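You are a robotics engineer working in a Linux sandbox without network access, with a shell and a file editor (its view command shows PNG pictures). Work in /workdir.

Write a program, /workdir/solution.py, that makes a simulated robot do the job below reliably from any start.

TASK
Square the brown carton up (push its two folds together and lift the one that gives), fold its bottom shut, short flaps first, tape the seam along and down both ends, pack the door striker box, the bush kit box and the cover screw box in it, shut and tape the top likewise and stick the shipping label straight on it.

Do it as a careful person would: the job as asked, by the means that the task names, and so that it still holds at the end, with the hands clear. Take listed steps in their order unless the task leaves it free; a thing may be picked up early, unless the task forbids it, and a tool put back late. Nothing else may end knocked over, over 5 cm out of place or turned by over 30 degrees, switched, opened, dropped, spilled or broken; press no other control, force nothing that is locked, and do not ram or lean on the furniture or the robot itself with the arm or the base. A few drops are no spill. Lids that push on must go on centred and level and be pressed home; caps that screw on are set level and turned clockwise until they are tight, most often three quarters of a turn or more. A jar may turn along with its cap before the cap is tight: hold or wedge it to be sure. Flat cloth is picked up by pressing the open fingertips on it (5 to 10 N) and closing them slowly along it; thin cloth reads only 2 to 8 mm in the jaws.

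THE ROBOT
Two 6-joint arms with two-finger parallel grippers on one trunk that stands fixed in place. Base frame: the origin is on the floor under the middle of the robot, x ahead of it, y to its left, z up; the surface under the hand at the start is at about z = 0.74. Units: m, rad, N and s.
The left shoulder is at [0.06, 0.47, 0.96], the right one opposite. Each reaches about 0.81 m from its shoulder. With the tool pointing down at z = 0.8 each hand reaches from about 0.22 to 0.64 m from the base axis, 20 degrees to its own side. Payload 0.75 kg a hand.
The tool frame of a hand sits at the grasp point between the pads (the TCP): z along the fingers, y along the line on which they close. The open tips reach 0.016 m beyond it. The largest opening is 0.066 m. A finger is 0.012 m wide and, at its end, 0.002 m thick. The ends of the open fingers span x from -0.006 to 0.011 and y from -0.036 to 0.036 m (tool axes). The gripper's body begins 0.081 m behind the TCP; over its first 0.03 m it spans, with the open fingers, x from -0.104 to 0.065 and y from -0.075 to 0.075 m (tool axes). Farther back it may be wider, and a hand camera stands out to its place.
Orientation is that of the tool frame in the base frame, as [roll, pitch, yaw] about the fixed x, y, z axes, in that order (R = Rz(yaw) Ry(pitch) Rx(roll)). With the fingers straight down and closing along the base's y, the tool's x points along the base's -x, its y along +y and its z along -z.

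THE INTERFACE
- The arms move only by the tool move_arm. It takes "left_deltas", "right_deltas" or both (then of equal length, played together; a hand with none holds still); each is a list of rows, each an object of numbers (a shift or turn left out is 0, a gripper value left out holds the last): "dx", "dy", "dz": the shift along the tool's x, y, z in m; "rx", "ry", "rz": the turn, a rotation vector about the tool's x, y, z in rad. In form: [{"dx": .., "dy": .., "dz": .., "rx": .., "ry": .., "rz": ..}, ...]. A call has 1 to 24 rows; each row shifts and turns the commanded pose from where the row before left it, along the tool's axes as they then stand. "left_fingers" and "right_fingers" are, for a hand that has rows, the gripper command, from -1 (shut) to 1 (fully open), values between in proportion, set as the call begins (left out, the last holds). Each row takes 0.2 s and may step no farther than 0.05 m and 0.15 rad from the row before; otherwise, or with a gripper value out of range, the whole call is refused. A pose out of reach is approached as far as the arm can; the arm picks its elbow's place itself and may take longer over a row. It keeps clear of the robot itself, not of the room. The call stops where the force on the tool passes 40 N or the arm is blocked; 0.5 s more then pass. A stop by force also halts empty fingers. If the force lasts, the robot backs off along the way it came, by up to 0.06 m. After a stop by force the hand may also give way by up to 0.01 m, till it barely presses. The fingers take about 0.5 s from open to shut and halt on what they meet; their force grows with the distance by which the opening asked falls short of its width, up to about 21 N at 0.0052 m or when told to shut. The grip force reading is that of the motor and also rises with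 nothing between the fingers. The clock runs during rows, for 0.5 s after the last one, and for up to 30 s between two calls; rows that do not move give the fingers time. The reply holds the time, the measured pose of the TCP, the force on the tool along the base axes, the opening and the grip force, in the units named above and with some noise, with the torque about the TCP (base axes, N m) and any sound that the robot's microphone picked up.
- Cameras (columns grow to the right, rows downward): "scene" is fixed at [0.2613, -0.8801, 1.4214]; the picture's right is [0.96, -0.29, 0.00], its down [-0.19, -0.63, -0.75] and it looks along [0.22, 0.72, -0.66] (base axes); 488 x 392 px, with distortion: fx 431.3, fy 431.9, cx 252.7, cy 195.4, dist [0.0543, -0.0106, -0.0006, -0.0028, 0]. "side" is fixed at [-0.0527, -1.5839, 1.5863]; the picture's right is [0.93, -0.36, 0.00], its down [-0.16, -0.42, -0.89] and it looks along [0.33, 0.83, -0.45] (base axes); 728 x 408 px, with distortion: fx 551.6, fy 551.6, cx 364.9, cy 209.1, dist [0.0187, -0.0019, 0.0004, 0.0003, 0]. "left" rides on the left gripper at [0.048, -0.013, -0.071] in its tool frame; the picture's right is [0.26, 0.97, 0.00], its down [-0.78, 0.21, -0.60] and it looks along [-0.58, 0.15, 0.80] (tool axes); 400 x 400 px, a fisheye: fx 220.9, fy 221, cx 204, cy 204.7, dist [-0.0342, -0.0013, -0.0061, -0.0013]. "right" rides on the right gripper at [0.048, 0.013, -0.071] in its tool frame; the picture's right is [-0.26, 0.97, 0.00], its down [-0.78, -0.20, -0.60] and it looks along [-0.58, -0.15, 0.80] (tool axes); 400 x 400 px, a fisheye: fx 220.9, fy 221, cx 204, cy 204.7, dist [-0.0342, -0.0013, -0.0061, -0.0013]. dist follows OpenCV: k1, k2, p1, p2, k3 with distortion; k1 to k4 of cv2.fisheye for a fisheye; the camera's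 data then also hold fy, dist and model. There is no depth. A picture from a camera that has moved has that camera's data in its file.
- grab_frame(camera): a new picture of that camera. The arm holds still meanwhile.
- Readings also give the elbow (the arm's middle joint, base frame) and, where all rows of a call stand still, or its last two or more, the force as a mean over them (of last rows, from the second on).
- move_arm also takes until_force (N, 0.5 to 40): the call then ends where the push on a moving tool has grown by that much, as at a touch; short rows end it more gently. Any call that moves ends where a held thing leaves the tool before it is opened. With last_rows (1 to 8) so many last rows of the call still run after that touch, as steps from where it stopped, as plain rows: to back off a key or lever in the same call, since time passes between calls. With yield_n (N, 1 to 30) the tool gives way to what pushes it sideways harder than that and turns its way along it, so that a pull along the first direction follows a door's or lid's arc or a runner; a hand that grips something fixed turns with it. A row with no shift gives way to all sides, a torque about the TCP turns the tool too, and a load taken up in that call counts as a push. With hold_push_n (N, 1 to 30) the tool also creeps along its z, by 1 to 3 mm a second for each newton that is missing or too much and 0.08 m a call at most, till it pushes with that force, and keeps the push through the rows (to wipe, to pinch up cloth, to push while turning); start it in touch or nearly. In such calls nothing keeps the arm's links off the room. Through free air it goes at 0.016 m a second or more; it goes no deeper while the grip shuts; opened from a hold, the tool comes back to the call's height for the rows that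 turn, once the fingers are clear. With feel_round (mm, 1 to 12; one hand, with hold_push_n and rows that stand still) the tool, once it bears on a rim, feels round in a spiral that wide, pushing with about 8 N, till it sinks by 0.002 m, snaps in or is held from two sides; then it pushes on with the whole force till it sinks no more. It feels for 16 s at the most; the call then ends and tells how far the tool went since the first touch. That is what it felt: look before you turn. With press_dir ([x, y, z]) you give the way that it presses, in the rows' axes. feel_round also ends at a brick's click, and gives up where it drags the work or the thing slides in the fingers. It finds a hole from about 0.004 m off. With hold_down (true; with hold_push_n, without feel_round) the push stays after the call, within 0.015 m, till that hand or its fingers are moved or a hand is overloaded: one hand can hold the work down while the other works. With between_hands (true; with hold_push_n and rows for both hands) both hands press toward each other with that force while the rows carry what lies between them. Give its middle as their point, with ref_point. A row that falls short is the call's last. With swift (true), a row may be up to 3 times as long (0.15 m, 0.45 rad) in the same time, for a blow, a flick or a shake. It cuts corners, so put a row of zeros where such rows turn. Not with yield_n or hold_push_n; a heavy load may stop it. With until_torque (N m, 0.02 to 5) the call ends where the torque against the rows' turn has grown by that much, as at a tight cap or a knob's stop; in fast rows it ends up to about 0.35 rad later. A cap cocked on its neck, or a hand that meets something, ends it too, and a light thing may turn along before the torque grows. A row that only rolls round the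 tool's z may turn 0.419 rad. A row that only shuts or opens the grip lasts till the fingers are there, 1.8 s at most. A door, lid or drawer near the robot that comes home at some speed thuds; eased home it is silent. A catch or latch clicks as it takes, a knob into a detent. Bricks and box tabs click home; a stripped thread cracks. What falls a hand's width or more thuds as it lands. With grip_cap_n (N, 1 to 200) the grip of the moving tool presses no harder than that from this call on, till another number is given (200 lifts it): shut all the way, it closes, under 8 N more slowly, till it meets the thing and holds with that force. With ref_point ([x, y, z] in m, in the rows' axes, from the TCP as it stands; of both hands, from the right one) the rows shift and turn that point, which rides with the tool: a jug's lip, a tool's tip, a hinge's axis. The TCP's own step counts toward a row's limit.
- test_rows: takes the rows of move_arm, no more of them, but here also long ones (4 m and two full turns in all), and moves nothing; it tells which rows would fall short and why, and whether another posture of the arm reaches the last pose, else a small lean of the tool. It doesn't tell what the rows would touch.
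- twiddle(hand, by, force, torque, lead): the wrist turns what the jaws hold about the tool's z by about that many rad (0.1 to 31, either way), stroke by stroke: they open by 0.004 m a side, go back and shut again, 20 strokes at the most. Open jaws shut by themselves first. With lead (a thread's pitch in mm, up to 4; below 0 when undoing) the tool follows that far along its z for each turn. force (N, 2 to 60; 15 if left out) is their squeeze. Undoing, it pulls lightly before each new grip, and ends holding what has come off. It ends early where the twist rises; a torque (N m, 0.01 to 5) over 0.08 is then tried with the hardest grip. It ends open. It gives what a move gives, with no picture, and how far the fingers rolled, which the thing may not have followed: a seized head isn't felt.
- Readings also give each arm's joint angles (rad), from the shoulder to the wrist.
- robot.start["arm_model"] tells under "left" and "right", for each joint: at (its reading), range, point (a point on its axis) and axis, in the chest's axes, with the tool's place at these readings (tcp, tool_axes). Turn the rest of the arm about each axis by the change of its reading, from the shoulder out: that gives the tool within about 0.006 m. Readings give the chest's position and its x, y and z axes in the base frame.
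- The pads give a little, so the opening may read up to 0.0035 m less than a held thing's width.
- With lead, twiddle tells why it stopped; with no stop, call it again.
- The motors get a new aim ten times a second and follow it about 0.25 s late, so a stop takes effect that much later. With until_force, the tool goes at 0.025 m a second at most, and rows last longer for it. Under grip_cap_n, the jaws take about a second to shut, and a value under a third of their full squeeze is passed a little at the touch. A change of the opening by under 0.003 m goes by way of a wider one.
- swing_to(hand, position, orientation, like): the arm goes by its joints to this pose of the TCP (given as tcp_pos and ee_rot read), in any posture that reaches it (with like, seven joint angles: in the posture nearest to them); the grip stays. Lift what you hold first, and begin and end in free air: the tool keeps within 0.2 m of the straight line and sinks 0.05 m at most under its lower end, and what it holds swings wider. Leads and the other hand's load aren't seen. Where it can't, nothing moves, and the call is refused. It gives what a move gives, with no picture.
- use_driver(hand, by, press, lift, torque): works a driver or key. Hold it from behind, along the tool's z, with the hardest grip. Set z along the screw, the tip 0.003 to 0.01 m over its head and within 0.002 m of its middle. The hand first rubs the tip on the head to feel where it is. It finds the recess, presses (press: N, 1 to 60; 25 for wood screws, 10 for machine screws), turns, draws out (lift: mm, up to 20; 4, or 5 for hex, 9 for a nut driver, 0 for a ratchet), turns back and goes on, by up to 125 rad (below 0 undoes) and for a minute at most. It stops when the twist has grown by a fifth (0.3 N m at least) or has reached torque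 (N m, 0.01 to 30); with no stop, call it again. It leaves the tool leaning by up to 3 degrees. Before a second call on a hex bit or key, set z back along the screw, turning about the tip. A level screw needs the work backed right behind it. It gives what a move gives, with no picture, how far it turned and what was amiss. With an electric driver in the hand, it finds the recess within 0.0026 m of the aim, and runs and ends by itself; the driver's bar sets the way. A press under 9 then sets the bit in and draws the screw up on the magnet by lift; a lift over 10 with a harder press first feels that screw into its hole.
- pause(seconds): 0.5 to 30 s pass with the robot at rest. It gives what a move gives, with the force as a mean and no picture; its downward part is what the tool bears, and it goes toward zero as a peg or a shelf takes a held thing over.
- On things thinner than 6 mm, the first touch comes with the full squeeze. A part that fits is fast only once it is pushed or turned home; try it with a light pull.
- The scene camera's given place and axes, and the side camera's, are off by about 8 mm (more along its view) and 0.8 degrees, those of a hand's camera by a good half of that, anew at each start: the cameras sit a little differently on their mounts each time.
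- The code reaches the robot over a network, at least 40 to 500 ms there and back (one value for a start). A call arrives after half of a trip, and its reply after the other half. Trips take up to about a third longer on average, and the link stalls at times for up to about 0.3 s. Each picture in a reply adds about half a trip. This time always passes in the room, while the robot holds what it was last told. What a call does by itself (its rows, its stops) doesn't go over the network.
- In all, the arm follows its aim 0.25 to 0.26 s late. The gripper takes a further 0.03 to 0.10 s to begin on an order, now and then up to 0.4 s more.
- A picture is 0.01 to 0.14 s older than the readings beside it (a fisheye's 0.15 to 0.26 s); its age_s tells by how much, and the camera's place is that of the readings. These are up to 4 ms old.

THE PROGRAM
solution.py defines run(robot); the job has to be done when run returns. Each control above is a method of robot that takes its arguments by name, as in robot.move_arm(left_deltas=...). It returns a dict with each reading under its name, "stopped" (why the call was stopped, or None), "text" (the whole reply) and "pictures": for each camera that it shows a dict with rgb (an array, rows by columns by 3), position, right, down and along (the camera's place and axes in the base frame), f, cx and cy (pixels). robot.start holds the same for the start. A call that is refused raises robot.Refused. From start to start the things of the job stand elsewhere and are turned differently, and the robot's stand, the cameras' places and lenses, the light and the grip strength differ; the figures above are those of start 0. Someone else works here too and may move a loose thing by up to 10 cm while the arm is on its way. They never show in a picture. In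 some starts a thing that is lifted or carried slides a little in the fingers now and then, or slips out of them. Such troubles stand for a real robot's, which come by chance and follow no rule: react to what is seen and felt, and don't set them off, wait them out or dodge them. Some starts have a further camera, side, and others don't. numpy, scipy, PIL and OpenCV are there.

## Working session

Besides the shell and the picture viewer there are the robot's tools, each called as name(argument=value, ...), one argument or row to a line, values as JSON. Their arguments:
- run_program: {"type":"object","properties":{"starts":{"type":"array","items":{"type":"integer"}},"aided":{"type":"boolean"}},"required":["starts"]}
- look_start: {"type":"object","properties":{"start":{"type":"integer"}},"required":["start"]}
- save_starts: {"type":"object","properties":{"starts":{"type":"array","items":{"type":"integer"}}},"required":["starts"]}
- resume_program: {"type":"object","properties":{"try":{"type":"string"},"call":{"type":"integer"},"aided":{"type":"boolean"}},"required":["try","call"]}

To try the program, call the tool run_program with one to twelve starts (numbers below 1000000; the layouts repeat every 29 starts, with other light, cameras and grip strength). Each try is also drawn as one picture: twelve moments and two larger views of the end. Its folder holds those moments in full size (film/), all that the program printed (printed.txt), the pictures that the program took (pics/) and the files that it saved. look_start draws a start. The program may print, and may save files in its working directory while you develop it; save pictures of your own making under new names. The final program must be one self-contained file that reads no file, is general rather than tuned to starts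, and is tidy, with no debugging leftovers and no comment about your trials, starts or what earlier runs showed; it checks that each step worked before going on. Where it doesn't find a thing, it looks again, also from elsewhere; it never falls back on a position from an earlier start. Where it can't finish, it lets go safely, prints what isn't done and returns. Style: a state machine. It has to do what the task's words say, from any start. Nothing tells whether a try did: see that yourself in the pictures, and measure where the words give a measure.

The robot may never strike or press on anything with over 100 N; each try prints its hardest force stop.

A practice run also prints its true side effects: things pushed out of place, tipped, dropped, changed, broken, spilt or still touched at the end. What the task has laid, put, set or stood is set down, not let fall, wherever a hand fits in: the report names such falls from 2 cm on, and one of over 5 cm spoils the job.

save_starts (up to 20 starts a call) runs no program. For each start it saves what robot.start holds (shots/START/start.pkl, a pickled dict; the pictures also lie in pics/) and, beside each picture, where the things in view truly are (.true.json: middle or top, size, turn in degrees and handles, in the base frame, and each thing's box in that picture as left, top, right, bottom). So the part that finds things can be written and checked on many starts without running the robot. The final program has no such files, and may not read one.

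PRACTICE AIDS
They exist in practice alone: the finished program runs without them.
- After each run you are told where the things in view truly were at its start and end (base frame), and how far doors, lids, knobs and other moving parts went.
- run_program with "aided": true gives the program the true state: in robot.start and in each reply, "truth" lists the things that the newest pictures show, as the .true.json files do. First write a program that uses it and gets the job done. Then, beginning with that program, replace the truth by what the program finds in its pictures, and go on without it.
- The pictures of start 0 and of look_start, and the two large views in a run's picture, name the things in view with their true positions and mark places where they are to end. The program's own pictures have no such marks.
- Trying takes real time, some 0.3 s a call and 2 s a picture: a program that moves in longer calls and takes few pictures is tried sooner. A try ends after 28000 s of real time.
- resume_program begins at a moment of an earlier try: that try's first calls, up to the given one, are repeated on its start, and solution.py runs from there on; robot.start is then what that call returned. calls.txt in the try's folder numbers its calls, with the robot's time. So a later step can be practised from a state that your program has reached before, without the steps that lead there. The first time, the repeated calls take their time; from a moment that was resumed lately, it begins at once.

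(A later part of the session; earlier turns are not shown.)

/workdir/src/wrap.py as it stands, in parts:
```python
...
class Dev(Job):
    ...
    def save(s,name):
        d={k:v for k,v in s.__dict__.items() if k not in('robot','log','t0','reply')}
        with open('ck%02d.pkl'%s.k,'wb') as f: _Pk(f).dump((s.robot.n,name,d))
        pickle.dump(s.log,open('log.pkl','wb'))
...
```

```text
start 51: the program ran to its end; ended at 847 s after 518 calls; force stops 0; side effects: sp carton back top is still touched; sp carton front top is still touched; sp gun is still touched; picture: runs/077_start51/film.png
truly, at the start (base frame, m): brown carton middle [0.401, -0.192, 0.742], turned -104.0 degrees; door striker box middle [0.293, 0.035, 0.761], turned 87.0 degrees; brown carton inside top [0.357, -0.182, 0.818], turned -104.0 degrees; bush kit box middle [0.474, 0.089, 0.758], turned -78.0 degrees; cover screw box middle [0.378, 0.067, 0.755], turned -62.0 degrees; shipping label middle [0.552, 0.124, 0.815], turned -97.0 degrees; brown carton front bottom flap middle [0.314, -0.171, 0.742], turned to 0.0 degrees (shut 90.0, open 0.0); brown carton left bottom flap middle [0.327, -0.138, 0.748], turned to 0.0 degrees (shut 90.0, open 0.0); brown carton left wall middle [0.409, -0.158, 0.748], turned to 2.0 degrees (shut 90.0, open 0.0); brown carton back wall middle [0.365, -0.338, 0.751], turned to 178.0 degrees (shut 90.0, open 0.0); brown carton back bottom flap middle [0.279, -0.317, 0.751], turned to 0.0 degrees (shut 90.0, open 0.0); brown carton left top flap middle [0.492, -0.178, 0.748], turned to 0.0 degrees (shut 90.0, open 0.0); brown carton front top flap middle [0.487, -0.213, 0.742], turned to 0.0 degrees (shut 90.0, open 0.0); brown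 carton right bottom flap middle [0.275, -0.352, 0.744], turned to -0.0 degrees (shut 90.0, open 0.0); brown carton right wall middle [0.357, -0.372, 0.744], turned to 2.0 degrees (shut 90.0, open 0.0); brown carton back top flap middle [0.452, -0.359, 0.751], turned to 0.0 degrees (shut 90.0, open 0.0)
truly, at the end (base frame, m): brown carton middle [0.438, -0.057, 0.792], turned -58.0 degrees; shipping label middle [0.552, 0.124, 0.815], turned -97.0 degrees; brown carton left top flap middle [0.331, -0.033, 0.839], turned to 89.7 degrees (shut 90.0, open 0.0); brown carton left wall middle [0.312, 0.0, 0.792], turned to 92.2 degrees (shut 90.0, open 0.0); red tape gun middle [0.514, -0.3, 0.877], turned 112.0 degrees; brown carton back top flap middle [0.337, -0.113, 0.844], turned to 88.4 degrees (shut 90.0, open 0.0); brown carton front top flap middle [0.406, -0.077, 0.845], turned to 87.7 degrees (shut 90.0, open 0.0); brown carton back wall middle [0.305, -0.133, 0.792], turned to 87.8 degrees (shut 90.0, open 0.0); brown carton back bottom flap middle [0.337, -0.113, 0.742], turned to 90.0 degrees (shut 90.0, open 0.0); brown carton right top flap middle [0.412, -0.157, 0.839], turned to 89.6 degrees (shut 90.0, open 0.0); brown carton right wall middle [0.43, -0.19, 0.792], turned to 92.2 degrees (shut 90.0, open 0.0); leaflet middle [0.766, -0.423, 0.873], turned -86.0 degrees; label feeder middle [0.585, 0.12, 0.777], turned -97.0 degrees
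truly, parts that move: brown carton front bottom flap turns from 90 (shut) to 0 (open) degrees: 0 at the start, -0.7 to 90.3 on the way, 90 at the end; brown carton left bottom flap turns from 90 (shut) to 0 (open) degrees: 0 at the start, 0 to 126.1 on the way, 89.7 at the end; brown carton left wall turns from 90 (shut) to 0 (open) degrees: 2 at the start, 2 to 128.9 on the way, 92.2 at the end; brown carton back wall turns from 90 (shut) to 0 (open) degrees: 178 at the start, 51.1 to 178 on the way, 87.8 at the end; brown carton back bottom flap turns from 90 (shut) to 0 (open) degrees: 0 at the start, -0.5 to 90.3 on the way, 90 at the end; brown carton left top flap turns from 90 (shut) to 0 (open) degrees: 0 at the start, 0 to 124.8 on the way, 89.7 at the end; brown carton front top flap turns from 90 (shut) to 0 (open) degrees: 0 at the start, -0.6 to 87.7 on the way, 87.7 at the end; brown carton right bottom flap turns from 90 (shut) to 0 (open) degrees: -0 at the start, -0 to 127.3 on the way, 89.7 at the end

start 56: the program ran to its end; ended at 457 s after 256 calls; force stops 0; side effects: none; picture: runs/077_start56/film.png
truly, at the start (base frame, m): brown carton middle [0.449, -0.287, 0.742], turned -114.0 degrees; door striker box middle [0.333, -0.015, 0.761], turned -105.0 degrees; brown carton inside top [0.408, -0.269, 0.818], turned -114.0 degrees; bush kit box middle [0.61, -0.12, 0.758], turned 70.0 degrees; cover screw box middle [0.531, 0.181, 0.755], turned 19.0 degrees; shipping label middle [0.504, 0.021, 0.815], turned -73.0 degrees; brown carton back wall middle [0.387, -0.424, 0.751], turned to 178.0 degrees (shut 90.0, open 0.0); brown carton back bottom flap middle [0.306, -0.388, 0.751], turned to 0.0 degrees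 (shut 90.0, open 0.0); label feeder middle [0.536, 0.031, 0.777], turned -73.0 degrees; brown carton right bottom flap middle [0.296, -0.421, 0.744], turned to -0.0 degrees (shut 90.0, open 0.0); brown carton back top flap middle [0.468, -0.46, 0.751], turned to 0.0 degrees (shut 90.0, open 0.0); brown carton front bottom flap middle [0.368, -0.251, 0.742], turned to 0.0 degrees (shut 90.0, open 0.0); brown carton left wall middle [0.463, -0.255, 0.748], turned to 2.0 degrees (shut 90.0, open 0.0); brown carton left bottom flap middle [0.385, -0.22, 0.748], turned to 0.0 degrees (shut 90.0, open 0.0); brown carton front top flap middle [0.53, -0.324, 0.742], turned to 0.0 degrees (shut 90.0, open 0.0); brown carton left top flap middle [0.541, -0.29, 0.748], turned to 0.0 degrees (shut 90.0, open 0.0)
truly, at the end (base frame, m): brown carton middle [0.444, -0.275, 0.742], turned -118.0 degrees; door striker box middle [0.331, 0.221, 0.761], turned -180.0 degrees; brown carton inside top [0.405, -0.254, 0.819], turned -118.0 degrees; bush kit box middle [0.473, 0.28, 0.758], turned -90.0 degrees; cover screw box middle [0.531, 0.181, 0.755], turned 19.0 degrees; shipping label middle [0.504, 0.021, 0.815], turned -73.0 degrees; brown carton left bottom flap middle [0.386, -0.204, 0.748], turned to 0.4 degrees (shut 90.0, open 0.0); brown carton front bottom flap middle [0.366, -0.233, 0.742], turned to -0.1 degrees (shut 90.0, open 0.0); brown carton back bottom flap middle [0.295, -0.365, 0.751], turned to 0.0 degrees (shut 90.0, open 0.0); brown carton right bottom flap middle [0.282, -0.398, 0.744], turned to 0.0 degrees (shut 90.0, open 0.0); brown carton back wall middle [0.373, -0.407, 0.751], turned to 178.0 degrees (shut 90.0, open 0.0); brown carton left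 wall middle [0.461, -0.244, 0.748], turned to 2.0 degrees (shut 90.0, open 0.0); brown carton back top flap middle [0.451, -0.449, 0.751], turned to 0.4 degrees (shut 90.0, open 0.0); brown carton left top flap middle [0.536, -0.285, 0.748], turned to -0.0 degrees (shut 90.0, open 0.0); label feeder middle [0.536, 0.031, 0.777], turned -73.0 degrees; brown carton front top flap middle [0.523, -0.318, 0.742], turned to 0.1 degrees (shut 90.0, open 0.0)
truly, parts that move: brown carton back wall turns from 90 (shut) to 0 (open) degrees: 178 at the start, 178 to 178 on the way, 178 at the end; brown carton back bottom flap turns from 90 (shut) to 0 (open) degrees: 0 at the start, 0 to 0 on the way, 0 at the end; brown carton right bottom flap turns from 90 (shut) to 0 (open) degrees: -0 at the start, -0 to -0 on the way, 0 at the end; brown carton back top flap turns from 90 (shut) to 0 (open) degrees: 0 at the start, 0 to 0.4 on the way, 0.4 at the end; brown carton front bottom flap turns from 90 (shut) to 0 (open) degrees: 0 at the start, -0.1 to 0 on the way, -0.1 at the end; brown carton left wall turns from 90 (shut) to 0 (open) degrees: 2 at the start, 2 to 2 on the way, 2 at the end; brown carton left bottom flap turns from 90 (shut) to 0 (open) degrees: 0 at the start, 0 to 0.4 on the way, 0.4 at the end; brown carton front top flap turns from 90 (shut) to 0 (open) degrees: 0 at the start, 0 to 0.1 on the way, 0.1 at the end

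start 54: the program ran to its end; ended at 885 s after 509 calls; force stops 0; side effects: none; picture: runs/077_start54/film.png
truly, at the start (base frame, m): brown carton middle [0.428, -0.164, 0.742], turned -103.0 degrees; door striker box middle [0.328, 0.069, 0.761], turned -147.0 degrees; brown carton inside top [0.385, -0.154, 0.818], turned -103.0 degrees; bush kit box middle [0.396, 0.194, 0.758], turned 42.0 degrees; cover screw box middle [0.505, 0.289, 0.755], turned 134.0 degrees; shipping label middle [0.505, 0.102, 0.815], turned -105.0 degrees; brown carton left bottom flap middle [0.353, -0.11, 0.748], turned to 0.0 degrees (shut 90.0, open 0.0); brown carton front bottom flap middle [0.342, -0.144, 0.742], turned to 0.0 degrees (shut 90.0, open 0.0); brown carton left wall middle [0.436, -0.129, 0.748], turned to 2.0 degrees (shut 90.0, open 0.0); brown carton back bottom flap middle [0.308, -0.29, 0.751], turned to 0.0 degrees (shut 90.0, open 0.0); label feeder middle [0.536, 0.094, 0.777], turned -105.0 degrees; brown carton right bottom flap middle [0.304, -0.325, 0.744], turned to -0.0 degrees (shut 90.0, open 0.0); brown carton back wall middle [0.395, -0.31, 0.751], turned to 178.0 degrees (shut 90.0, open 0.0); brown carton left top flap middle [0.519, -0.149, 0.748], turned to 0.0 degrees (shut 90.0, open 0.0); brown carton front top flap middle [0.515, -0.184, 0.742], turned to 0.0 degrees (shut 90.0, open 0.0); brown carton right wall middle [0.387, -0.344, 0.744], turned to 2.0 degrees (shut 90.0, open 0.0)
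truly, at the end (base frame, m): brown carton middle [0.439, -0.029, 0.792], turned -60.0 degrees; door striker box middle [0.413, -0.12, 0.768], turned 29.0 degrees; brown carton inside top [0.372, -0.068, 0.748], turned -60.0 degrees; bush kit box middle [0.367, -0.002, 0.765], turned -150.0 degrees; cover screw box middle [0.397, -0.056, 0.758], turned 30.0 degrees; shipping label middle [0.406, -0.046, 0.845], turned -151.0 degrees; brown carton right top flap middle [0.409, -0.133, 0.839], turned to 90.0 degrees (shut 90.0, open 0.0); brown carton back top flap middle [0.341, -0.09, 0.843], turned to 89.9 degrees (shut 90.0, open 0.0); brown carton right wall middle [0.429, -0.166, 0.792], turned to 88.6 degrees (shut 90.0, open 0.0); brown carton back wall middle [0.308, -0.109, 0.792], turned to 91.4 degrees (shut 90.0, open 0.0)
truly, parts that move: brown carton left bottom flap turns from 90 (shut) to 0 (open) degrees: 0 at the start, 0 to 127.2 on the way, 89.7 at the end; brown carton front bottom flap turns from 90 (shut) to 0 (open) degrees: 0 at the start, 0 to 90.3 on the way, 90 at the end; brown carton left wall turns from 90 (shut) to 0 (open) degrees: 2 at the start, 2 to 129.7 on the way, 88.6 at the end; brown carton back bottom flap turns from 90 (shut) to 0 (open) degrees: 0 at the start, -0.2 to 90.3 on the way, 90 at the end; brown carton right bottom flap turns from 90 (shut) to 0 (open) degrees: -0 at the start, -0 to 127.4 on the way, 89.7 at the end; brown carton back wall turns from 90 (shut) to 0 (open) degrees: 178 at the start, 50.3 to 178 on the way, 91.4 at the end; brown carton left top flap turns from 90 (shut) to 0 (open) degrees: 0 at the start, 0 to 125.1 on the way, 90 at the end; brown carton front top flap turns from 90 (shut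) to 0 (open) degrees: 0 at the start, -0.9 to 90.3 on the way, 90.3 at the end
```

```bash
cd /workdir; cat > sum.sh <<'E'
#!/bin/bash
# sum.sh RUN : one block per start: troubles, last state, end
for d in runs/$1_*; do echo "== ${d#runs/} $(grep '^\[' $d/out.txt | grep -v trouble | tail -1) $(grep ^END $d/out.txt)"; grep -E '^[a-zA-Z_]+: |^   at |stopped|thud|REFUSED' $d/out.txt | cut -c1-${2:-170} | head -${3:-8}; done
E
chmod +x sum.sh; ./sum.sh 077
```

```text
== 077_start13 [18] make_room #250 t467 r449 END t467 r449
== 077_start29 [28] press_label #540 t1132 r997 END t1159 r1021
   REFUSED swing_to it found no way there; nothing moved
   REFUSED swing_to it found no way there; nothing moved
   REFUSED swing_to it found no way there; nothing moved
   REFUSED swing_to it found no way there; nothing moved
   REFUSED swing_to it found no way there; nothing moved
press_label: the label does not lie flat and straight
   at [('press_label', 659)]
== 077_start30 [9] set_at_station #154 t271 r251 END t290 r274
set_at_station: the carton does not stand as it should
   at [('set_at_station', 347), ('sight_carton', -201)]
== 077_start33 [28] press_label #505 t928 r913 END t956 r934
== 077_start34 [20] make_room #325 t608 r552 END t608 r552
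make_room: the flat carton cannot be measured
   at [('make_room', 123), ('slide', 280), ('sight', -250)]
== 077_start36 [16] turn_over #288 t499 r564 END t532 r596
   REFUSED swing_to it found no way there; nothing moved
   REFUSED swing_to it found no way there; nothing moved
  #299 L360 l(370,192,870)e(3,-59,-27)F(-2,0,2)g66.0 r(370,-192,870)e(2,62,-26)F(0,-2,1)g65.7 stopped in row 5 (left hand): the force on the tool passed its limit at 44 N
turn_over: a move was stopped: stopped in row 5 (left hand): the force on the tool passed its limit at 44 N (the readings are from after the stop); the commanded pose is 
   at [('turn_over', 560), ('clamp_along', 360), ('go', -995)]
== 077_start38 [28] recover #362 t578 r652 END t578 r654
pack: the carton does not stand as it should
   at [('pack', 565), ('sight_carton', -201)]
pack: the carton does not stand as it should
   at [('pack', 565), ('sight_carton', -201)]
pack: the carton does not stand as it should
   at [('pack', 565), ('sight_carton', -201)]
pack: the carton does not stand as it should
   at [('pack', 565), ('sight_carton', -201)]
== 077_start45 [18] make_room #279 t539 r517 END t539 r517
== 077_start49 [17] recover #157 t218 r212 END t218 r214
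make_room: the door striker box cannot be put aside
   at [('make_room', 120)]
make_room: the door striker box cannot be put aside
   at [('make_room', 120)]
make_room: the door striker box cannot be put aside
   at [('make_room', 120)]
make_room: the door striker box cannot be put aside
   at [('make_room', 120)]
== 077_start51 [26] tape_seam #505 t835 r817 END t847 r834
   REFUSED swing_to it found no way there; nothing moved
   REFUSED swing_to it found no way there; nothing moved
  #340 L577 l(371,54,1001)e(-16,267,-160)F(0,-1,2)g0.0 stopped in row 1 (left hand): the held thing left the tool; the commanded pose is now the measured one
pack: the left arm was stopped on its way
   at [('pack', 577), ('travel', -743), ('run_way', -753)]
tape_seam: the tape does not take on the carton
   at [('tape_seam', 510)]
== 077_start54 [26] press_label #494 t859 r874 END t884 r894
   REFUSED swing_to it found no way there; nothing moved
   REFUSED swing_to it found no way there; nothing moved
== 077_start56 [18] make_room #256 t457 r462 END t457 r462
```

```bash
cd /workdir
for s in 13 34 45 56; do echo == $s; grep 'measure flat' runs/077_start$s/out.txt | awk '{printf "%s %s%s | ", $1,$6,$7}'; echo; done; head -c 1500 runs/077_start56/calls.txt | head -5; sed -n 120,135p runs/077_start56/calls.txt | cut -c1-200
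```

```text
== 13
#118 (419,-125)-83 | #129 (419,-125)-83 | #140 (419,-125)-83 | #151 (419,-125)-83 | #162 (419,-125)-83 | #173 (419,-126)-83 | #184 (419,-126)-83 | #195 (418,-125)-83 | #206 (419,-127)-83 | #217 (419,-126)-83 | #228 (419,-126)-83 | #239 (419,-126)-83 | #250 (418,-125)-83 | 
== 34
#130 (423,-185)-53 | #142 (428,-185)-59 | #154 (380,-160)-90 | #163 (485,-315)114 | #173 (485,-315)114 | #194 (485,-315)114 | #204 (485,-315)114 | #214 (490,-319)116 | #226 (418,-145)-45 | #237 (443,-127)-75 | #248 (433,-126)-72 | #259 (434,-126)-73 | #270 (433,-125)-73 | #281 (433,-125)-73 | #292 (434,-125)-74 | #303 (433,-125)-73 | #314 (433,-124)-74 | #325 (432,-125)-74 | 
== 45
#122 (444,-253)15 | #134 (375,-218)-37 | #145 (420,-207)-60 | #156 (410,-205)-90 | #165 (486,-341)108 | #177 (513,-292)155 | #188 (521,-256)-173 | #198 (506,-198)-168 | #210 (404,-277)40 | #222 (336,-271)-0 | #234 (362,-254)-15 | #246 (373,-234)-27 | #258 (380,-205)-90 | #267 (499,-338)121 | #279 (526,-265)-174 | 
== 56
#124 (453,-282)-117 | #135 (453,-279)-120 | #146 (452,-278)-120 | #157 (452,-278)-120 | #168 (451,-276)-119 | #179 (450,-276)-119 | #190 (450,-275)-119 | #201 (450,-274)-119 | #212 (450,-274)-119 | #223 (450,-274)-119 | #234 (449,-273)-119 | #245 (449,-273)-119 | #256 (449,-272)-118 | 
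1 0.8 s move_arm
2 3.6 s move_arm
3 5.7 s move_arm
4 5.8 s grab_frame
5 9.8 s move_arm
120 210.6 s pause
121 210.7 s grab_frame
122 213.3 s swing_to
123 214.4 s pause
124 214.5 s grab_frame
125 217.7 s move_arm
126 219.6 s swing_to
127 222.3 s swing_to
128 226.2 s move_arm
129 227.8 s move_arm
130 229.8 s swing_to
131 230.9 s pause
132 231.0 s grab_frame
133 233.7 s swing_to
134 234.8 s pause
135 234.9 s grab_frame
```

```bash
cd /workdir; for s in 29 33 36 38 51 54; do echo == $s; awk '/turn_over #/{f=1} /pack #/{f=0} f' runs/077_start$s/out.txt | cut -c1-150 | grep -v '^turn\|   at' | tail -3;  grep -A1 'pack #' runs/077_start$s/out.txt | grep carton | head -1 | cut -c1-100; done; grep -h 'label [01]\|stuck' runs/077_*/out.txt | cut -c1-110
```

```text
== 29
  #299 L360 l(340,192,870)e(7,-59,34)F(-1,9,-6)g65.9 r(340,-192,870)e(9,62,40)F(-1,-9,-3)g65.6
  #300 L360 l(340,192,870)e(3,-58,-12)F(2,10,2)g65.6 r(340,-192,870)e(5,63,-8)F(1,-8,2)g65.6
  #301 L360 l(340,192,870)e(2,-1,1)F(4,-2,-2)g65.6 r(340,-192,870)e(6,5,2)F(2,2,-2)g65.6
  #308 carton True (343,1) -1.4 op88 (1,-1,1,0) | T yaw-92 tilt90 bbf=90.1 ftf=1.2 in[0.341,0.003,0.
== 33
  #272 L360 l(370,192,870)e(4,-59,32)F(-1,8,-5)g66.0 r(370,-192,870)e(6,63,38)F(-1,-8,-2)g65.8
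  #273 L360 l(370,192,870)e(-1,-60,-31)F(1,8,1)g66.0 r(370,-192,870)e(2,63,-30)F(2,-7,2)g65.8
  #274 L360 l(370,192,870)e(-1,-1,-1)F(4,-2,-2)g66.0 r(370,-192,870)e(2,3,0)F(4,2,-2)g65.7
  #281 carton True (378,1) -2.0 op88 (1,1,0,0) | T yaw-92 tilt90 bbf=90.1 ftf=1 in[0.38,0.001,0.748]
== 36
  #305 T yaw-92 tilt90 bbf=90.1 fbf=90 ftf=1.2 lbf=89.8 lw=88 rw=88
[17] trouble #305
END t532 r596
== 38
  #250 L360 l(340,192,870)e(2,-61,36)F(-1,8,-4)g66.0 r(340,-192,870)e(3,60,35)F(-1,-7,-4)g65.6
  #251 L360 l(340,192,870)e(-4,-61,-21)F(1,8,1)g66.0 r(340,-192,870)e(0,62,-14)F(0,-10,10)g66.0
  #252 L360 l(340,192,870)e(0,-1,0)F(4,-3,-3)g65.6 r(340,-192,870)e(-2,0,0)F(4,2,-2)g65.6
  #259 carton False (340,0) 0.0 op89 (0,0,0,0) | T yaw-89 tilt180 bbf=90.1 btf=1.2 fbf=90.2 ftf=1 in
== 51
  #289 L360 l(340,192,870)e(1,-61,37)F(-1,8,-4)g65.6 r(340,-192,870)e(3,60,34)F(0,-7,-5)g65.9
  #290 L360 l(340,192,870)e(-1,-62,-12)F(0,6,2)g65.6 r(340,-192,870)e(-1,60,-10)F(1,-6,2)g65.6
  #291 L360 l(340,192,870)e(1,0,-1)F(3,-2,-3)g65.6 r(340,-192,870)e(0,-1,1)F(3,3,-2)g65.6
  #298 carton True (346,0) 2.5 op93 (2,0,1,0) | T yaw-88 tilt90 bbf=90.1 in[0.343,-0.011,0.748] lbf=
== 54
  #258 L360 l(340,192,870)e(3,-59,96)F(-3,11,-1)g65.9 r(340,-192,870)e(1,62,102)F(-4,-10,2)g65.9
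  #259 L360 l(340,192,870)e(1,-60,71)F(1,8,1)g65.9 r(340,-192,870)e(0,61,73)F(2,-7,2)g65.9
  #260 L360 l(340,192,870)e(0,0,0)F(4,-2,-3)g65.9 r(340,-192,870)e(0,2,0)F(4,2,-3)g65.9
  #267 carton True (338,2) -0.9 op89 (0,1,0,0) | T yaw-91 tilt90 bbf=90.1 ftf=1.1 in[0.333,0.004,0.7
   label 0.6382978723404256 [47] [ 0.0043 -0.001  -0.0002  0.0309  0.0013  0.0175]
   stuck 0.45 (0.005971287737717065, 0.02245794709869798) {'name': 'shipping label', 'centre': [0.404, -0.066,
   label 0.9038461538461539 [52] [ 0.0032  0.001  -0.0003  0.0259  0.008   0.0172]
   stuck 1.0 (0.01040535572879, 0.03941409533513374) {'name': 'shipping label', 'centre': [0.409, -0.06, 0.845
   label 0.9661016949152542 [59] [ 0.0001 -0.0012  0.0002  0.0182  0.0037  0.0158]
   stuck 1.0 (0.022121509321151974, 0.015159159440974759) {'name': 'shipping label', 'centre': [0.406, -0.046,
```

```bash
cd /workdir; grep 'measure flat' runs/077_start34/out.txt | head -9; grep 'measure flat' runs/077_start45/out.txt | head -7; ./pv.py 077_34 4 0.7 148-163; cp v/m.png v/m1.png; python3 - <<'E'
from PIL import Image
import glob
fs=sorted(glob.glob('/workdir/runs/077_start56/film/*'))[5:10]+sorted(glob.glob('/workdir/runs/077_start13/film/*'))[6:9]
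a=Image.open('/workdir/v/m1.png'); M=Image.new('RGB',(1120,a.size[1]+440)); M.paste(a,(0,0))
for i,f in enumerate(fs): M.paste(Image.open(f).crop((70,0,570,400)).resize((280,220)),(i%4*280,a.size[1]+i//4*220))
M.save('/workdir/v/m.png')
E
```

```text
  #130 measure flat carton True (423,-185) -53 err (-5,-3)1.9
  #142 measure flat carton True (428,-185) -59 err (-7,-3)2.0
  #154 measure flat carton False (380,-160) -90 err (-47,22)-26.0
  #163 measure flat carton False (485,-315) 114 err (58,-133)178.0
  #173 measure flat carton False (485,-315) 114 err (58,-133)178.0
  #194 measure flat carton False (485,-315) 114 err (58,-133)178.0
  #204 measure flat carton False (485,-315) 114 err (58,-133)178.0
  #214 measure flat carton True (490,-319) 116 err (63,-137)-179.6
  #226 measure flat carton True (418,-145) -45 err (-6,0)1.5
  #122 measure flat carton True (444,-253) 15 err (2,4)0.2
  #134 measure flat carton True (375,-218) -37 err (2,3)0.4
  #145 measure flat carton True (420,-207) -60 err (0,3)0.9
  #156 measure flat carton False (410,-205) -90 err (-28,-5)-17.0
  #165 measure flat carton True (486,-341) 108 err (48,-141)-179.1
  #177 measure flat carton True (513,-292) 155 err (138,-59)179.9
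  #188 measure flat carton True (521,-256) -173 err (152,19)-179.6
```

View /workdir/v/m.png

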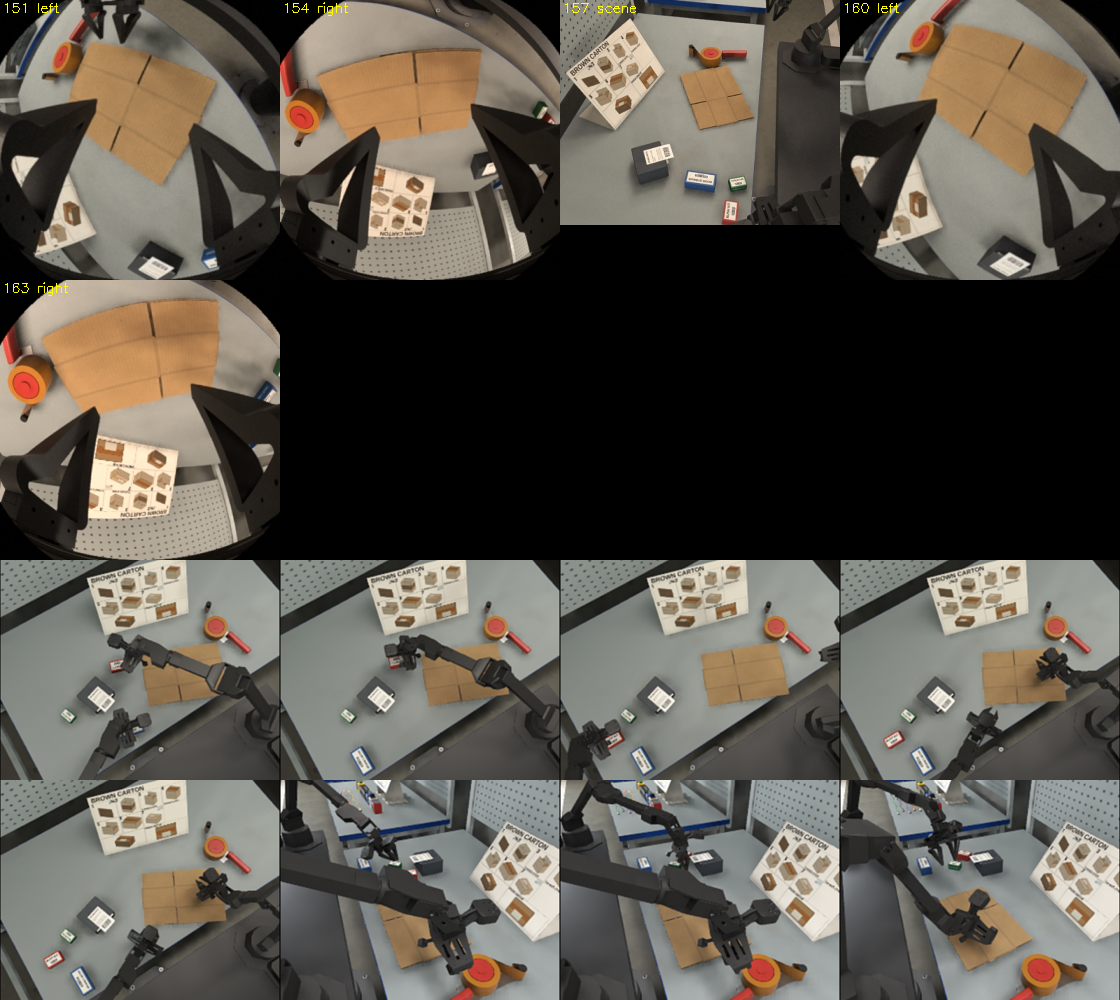

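```bash
cd /workdir; awk '/tape_seam #/{f=1} /put_gun_back #/{f=0} f' runs/077_start51/out.txt | cut -c1-125 | grep -v '^   far\|^   round' | tail -32;  grep 'carton [TF]' runs/077_start51/out.txt | tail -4 | cut -c1-150; ./pv.py 077_30 3 0.8 set_at_station; cp v/m.png v/m1.png; ./pv.py 077_51 4 0.75 512-520; python3 - <<'E'
from PIL import Image
a=Image.open('/workdir/v/m1.png').crop((0,0,960,320)); b=Image.open('/workdir/v/m.png'); M=Image.new('RGB',(max(960,b.size[0]),320+b.size[1])); M.paste(a,(0,0)); M.paste(b,(0,320)); M.save('/workdir/v/m.png')
E
```

```text
   land [ 0.0033 -0.1005  0.0122]
  #252 L518 r(430,-149,1116)e(0,0,-1)F(-1,-4,3)g21.8 heard: snap, rip, rip
   mid [0.0011 0.0004 0.0115]
  #253 L520 l(337,-21,957)e(-1,0,-3)F(0,-1,-3)g65.9
  #254 L521 l(417,-28,951)e(2,2,0)F(-6,6,-1)g2.6
  #255 L522 l(417,-28,931)e(2,2,3)F(1,1,16)g2.6
  #256 L523 r(353,-28,1127)e(2,0,-1)F(-1,-4,2)g21.8 heard: rip, rip, rip
   end [0.0014 0.102  0.0114]
  #257 L525 r(246,140,1050)e(2,-3,-2)F(-1,-8,-4)g21.8 heard: rip
  #258 L526 r(235,157,1024)e(0,-2,-2)F(0,1,-2)g21.8
  #261 L530 r(237,154,1024)e(4,1,-4)F(-1,10,-6)g21.8
  #262 L530 r(237,154,1022)e(15,-3,-4)F(-2,7,-2)g22.7
  #263 L530 r(237,154,1004)e(16,-4,2)F(-1,3,-1)g22.7
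  #264 L530 r(237,154,986)e(16,-3,1)F(-3,2,-2)g22.7
  #265 T yaw-58 tilt90 bbf=90.3 fbf=90.2 in[0.379,-0.103,0.911] lbf=90 lw=92.4 rbf=90 rw=92.4
  #266 L537 r(586,-392,1074)e(-147,232,43)F(4,5,-5)g21.8
  #267 L537 r(586,-392,1074)e(0,-3,-3)F(-5,2,-3)g21.8 heard: snap
  #268 L538 l(417,-28,981)e(3,2,-1)F(-3,3,-2)g2.6
early True  rip snap, rip, rip rip, rip, rip rip snap
[26] tape_seam #505 t835 r817
  #506 L503 r(538,-324,922)e(1,-1,9)F(4,-2,-8)g21.8
  #507 L506 r(538,-324,922)e(0,-1,11)F(5,-4,-8)g21.8
  #508 L506 r(538,-324,922)e(-1,1,11)F(5,-5,-8)g21.8
  #509 L506 r(538,-324,922)e(-2,6,11)F(6,-5,-8)g22.7
  #510 L506 r(538,-324,922)e(-5,10,12)F(5,-3,-6)g23.0
  #511 L506 r(538,-324,922)e(-6,13,12)F(6,-4,-5)g23.7
  #512 L506 r(538,-324,922)e(-7,17,12)F(6,-5,-8)g24.0
tape_seam: the tape does not take on the carton
   at [('tape_seam', 510)]
  #518 T yaw-58 tilt90 bbf=90 btf=88.4 ftf=87.7 ltf=89.7 lw=92.2 rtf=89.6 rw=92.2
[27] trouble #518
END t847 r834
  #421 carton True (346,2) 2.3 op92 (1,0,0,0) | T yaw-88 tilt90 bbf=90 in[0.343,-0.01,0.748] lbf=89.7 lw=92.3 rbf=89.7 rw=92.3
  #439 carton True (372,-87) 31.3 op91 (1,-1,-1,0) | T yaw-59 tilt90 bbf=90 lbf=89.7 lw=92.3 rbf=89.7 rw=92.3
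  #455 carton True (372,-88) 31.5 op91 (1,82,-2,82) | T yaw-59 tilt90 bbf=90 lbf=89.7 ltf=74.8 lw=92.3 rbf=89.7 rtf=75.7 rw=92.3
  #493 carton True (374,-87) 32.6 op92 (86,90,86,90) | T yaw-58 tilt90 bbf=90 btf=85.7 ftf=84.5 ltf=89.6 lw=92.2 rbf=89.7 rtf=89.6 rw=92.2
```

View /workdir/v/m.png

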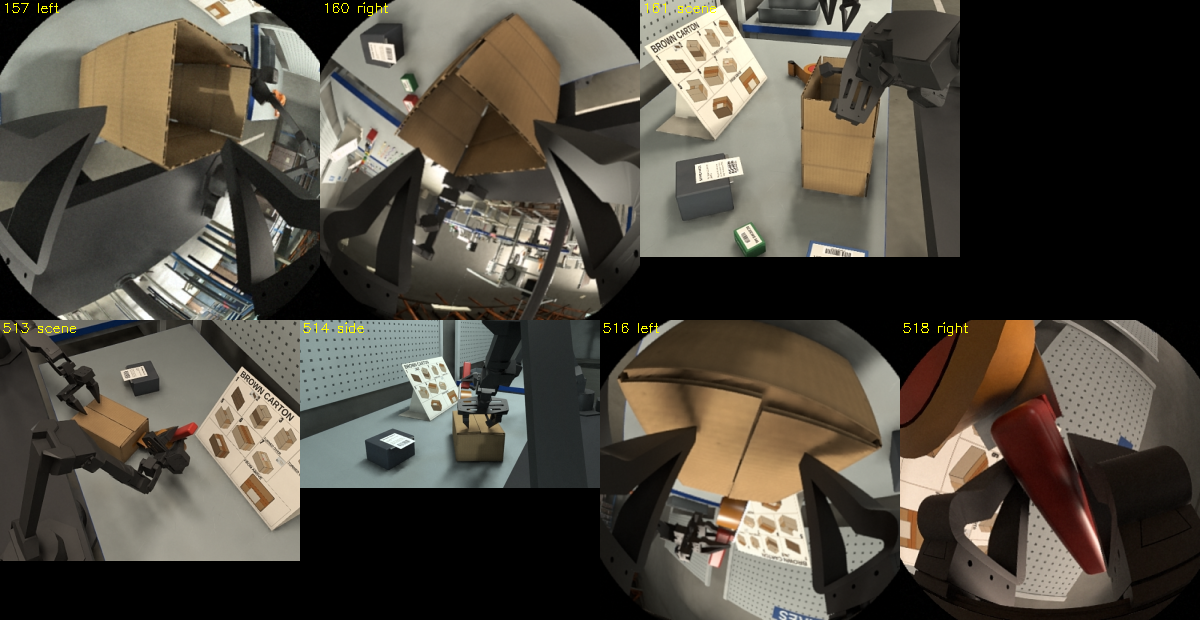

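```bash
cd /workdir && ls && wc -l src/*.py
```

```text
cal.pkl
dry.py
ed.py
exp.py
exp_far.py
exp_flip.py
exp_putback.py
exp_stroke.py
exp_stroke2.py
exp_tape.py
hook.py
last.sh
mk.py
old
out.sh
pics
pv.py
resume.pkl
runs
shots
solution.py
src
start0
sum.sh
truth.pkl
v
   245 src/a_kin.py
   127 src/b_move.py
    34 src/base0.py
    49 src/bot0.py
    72 src/c_cam.py
    35 src/cam0.py
    12 src/crop.py
   183 src/d_room.py
    85 src/e_shapes.py
   263 src/f_see.py
    32 src/fitcal.py
   174 src/g_look.py
   201 src/h_poses.py
   706 src/i_job.py
    52 src/kin.py
    58 src/lab.py
    87 src/lib0.py
    15 src/mont.py
    19 src/plan_view.py
    24 src/plotlay.py
    63 src/pnp.py
    11 src/why.py
    87 src/wrap.py
  2634 total
```

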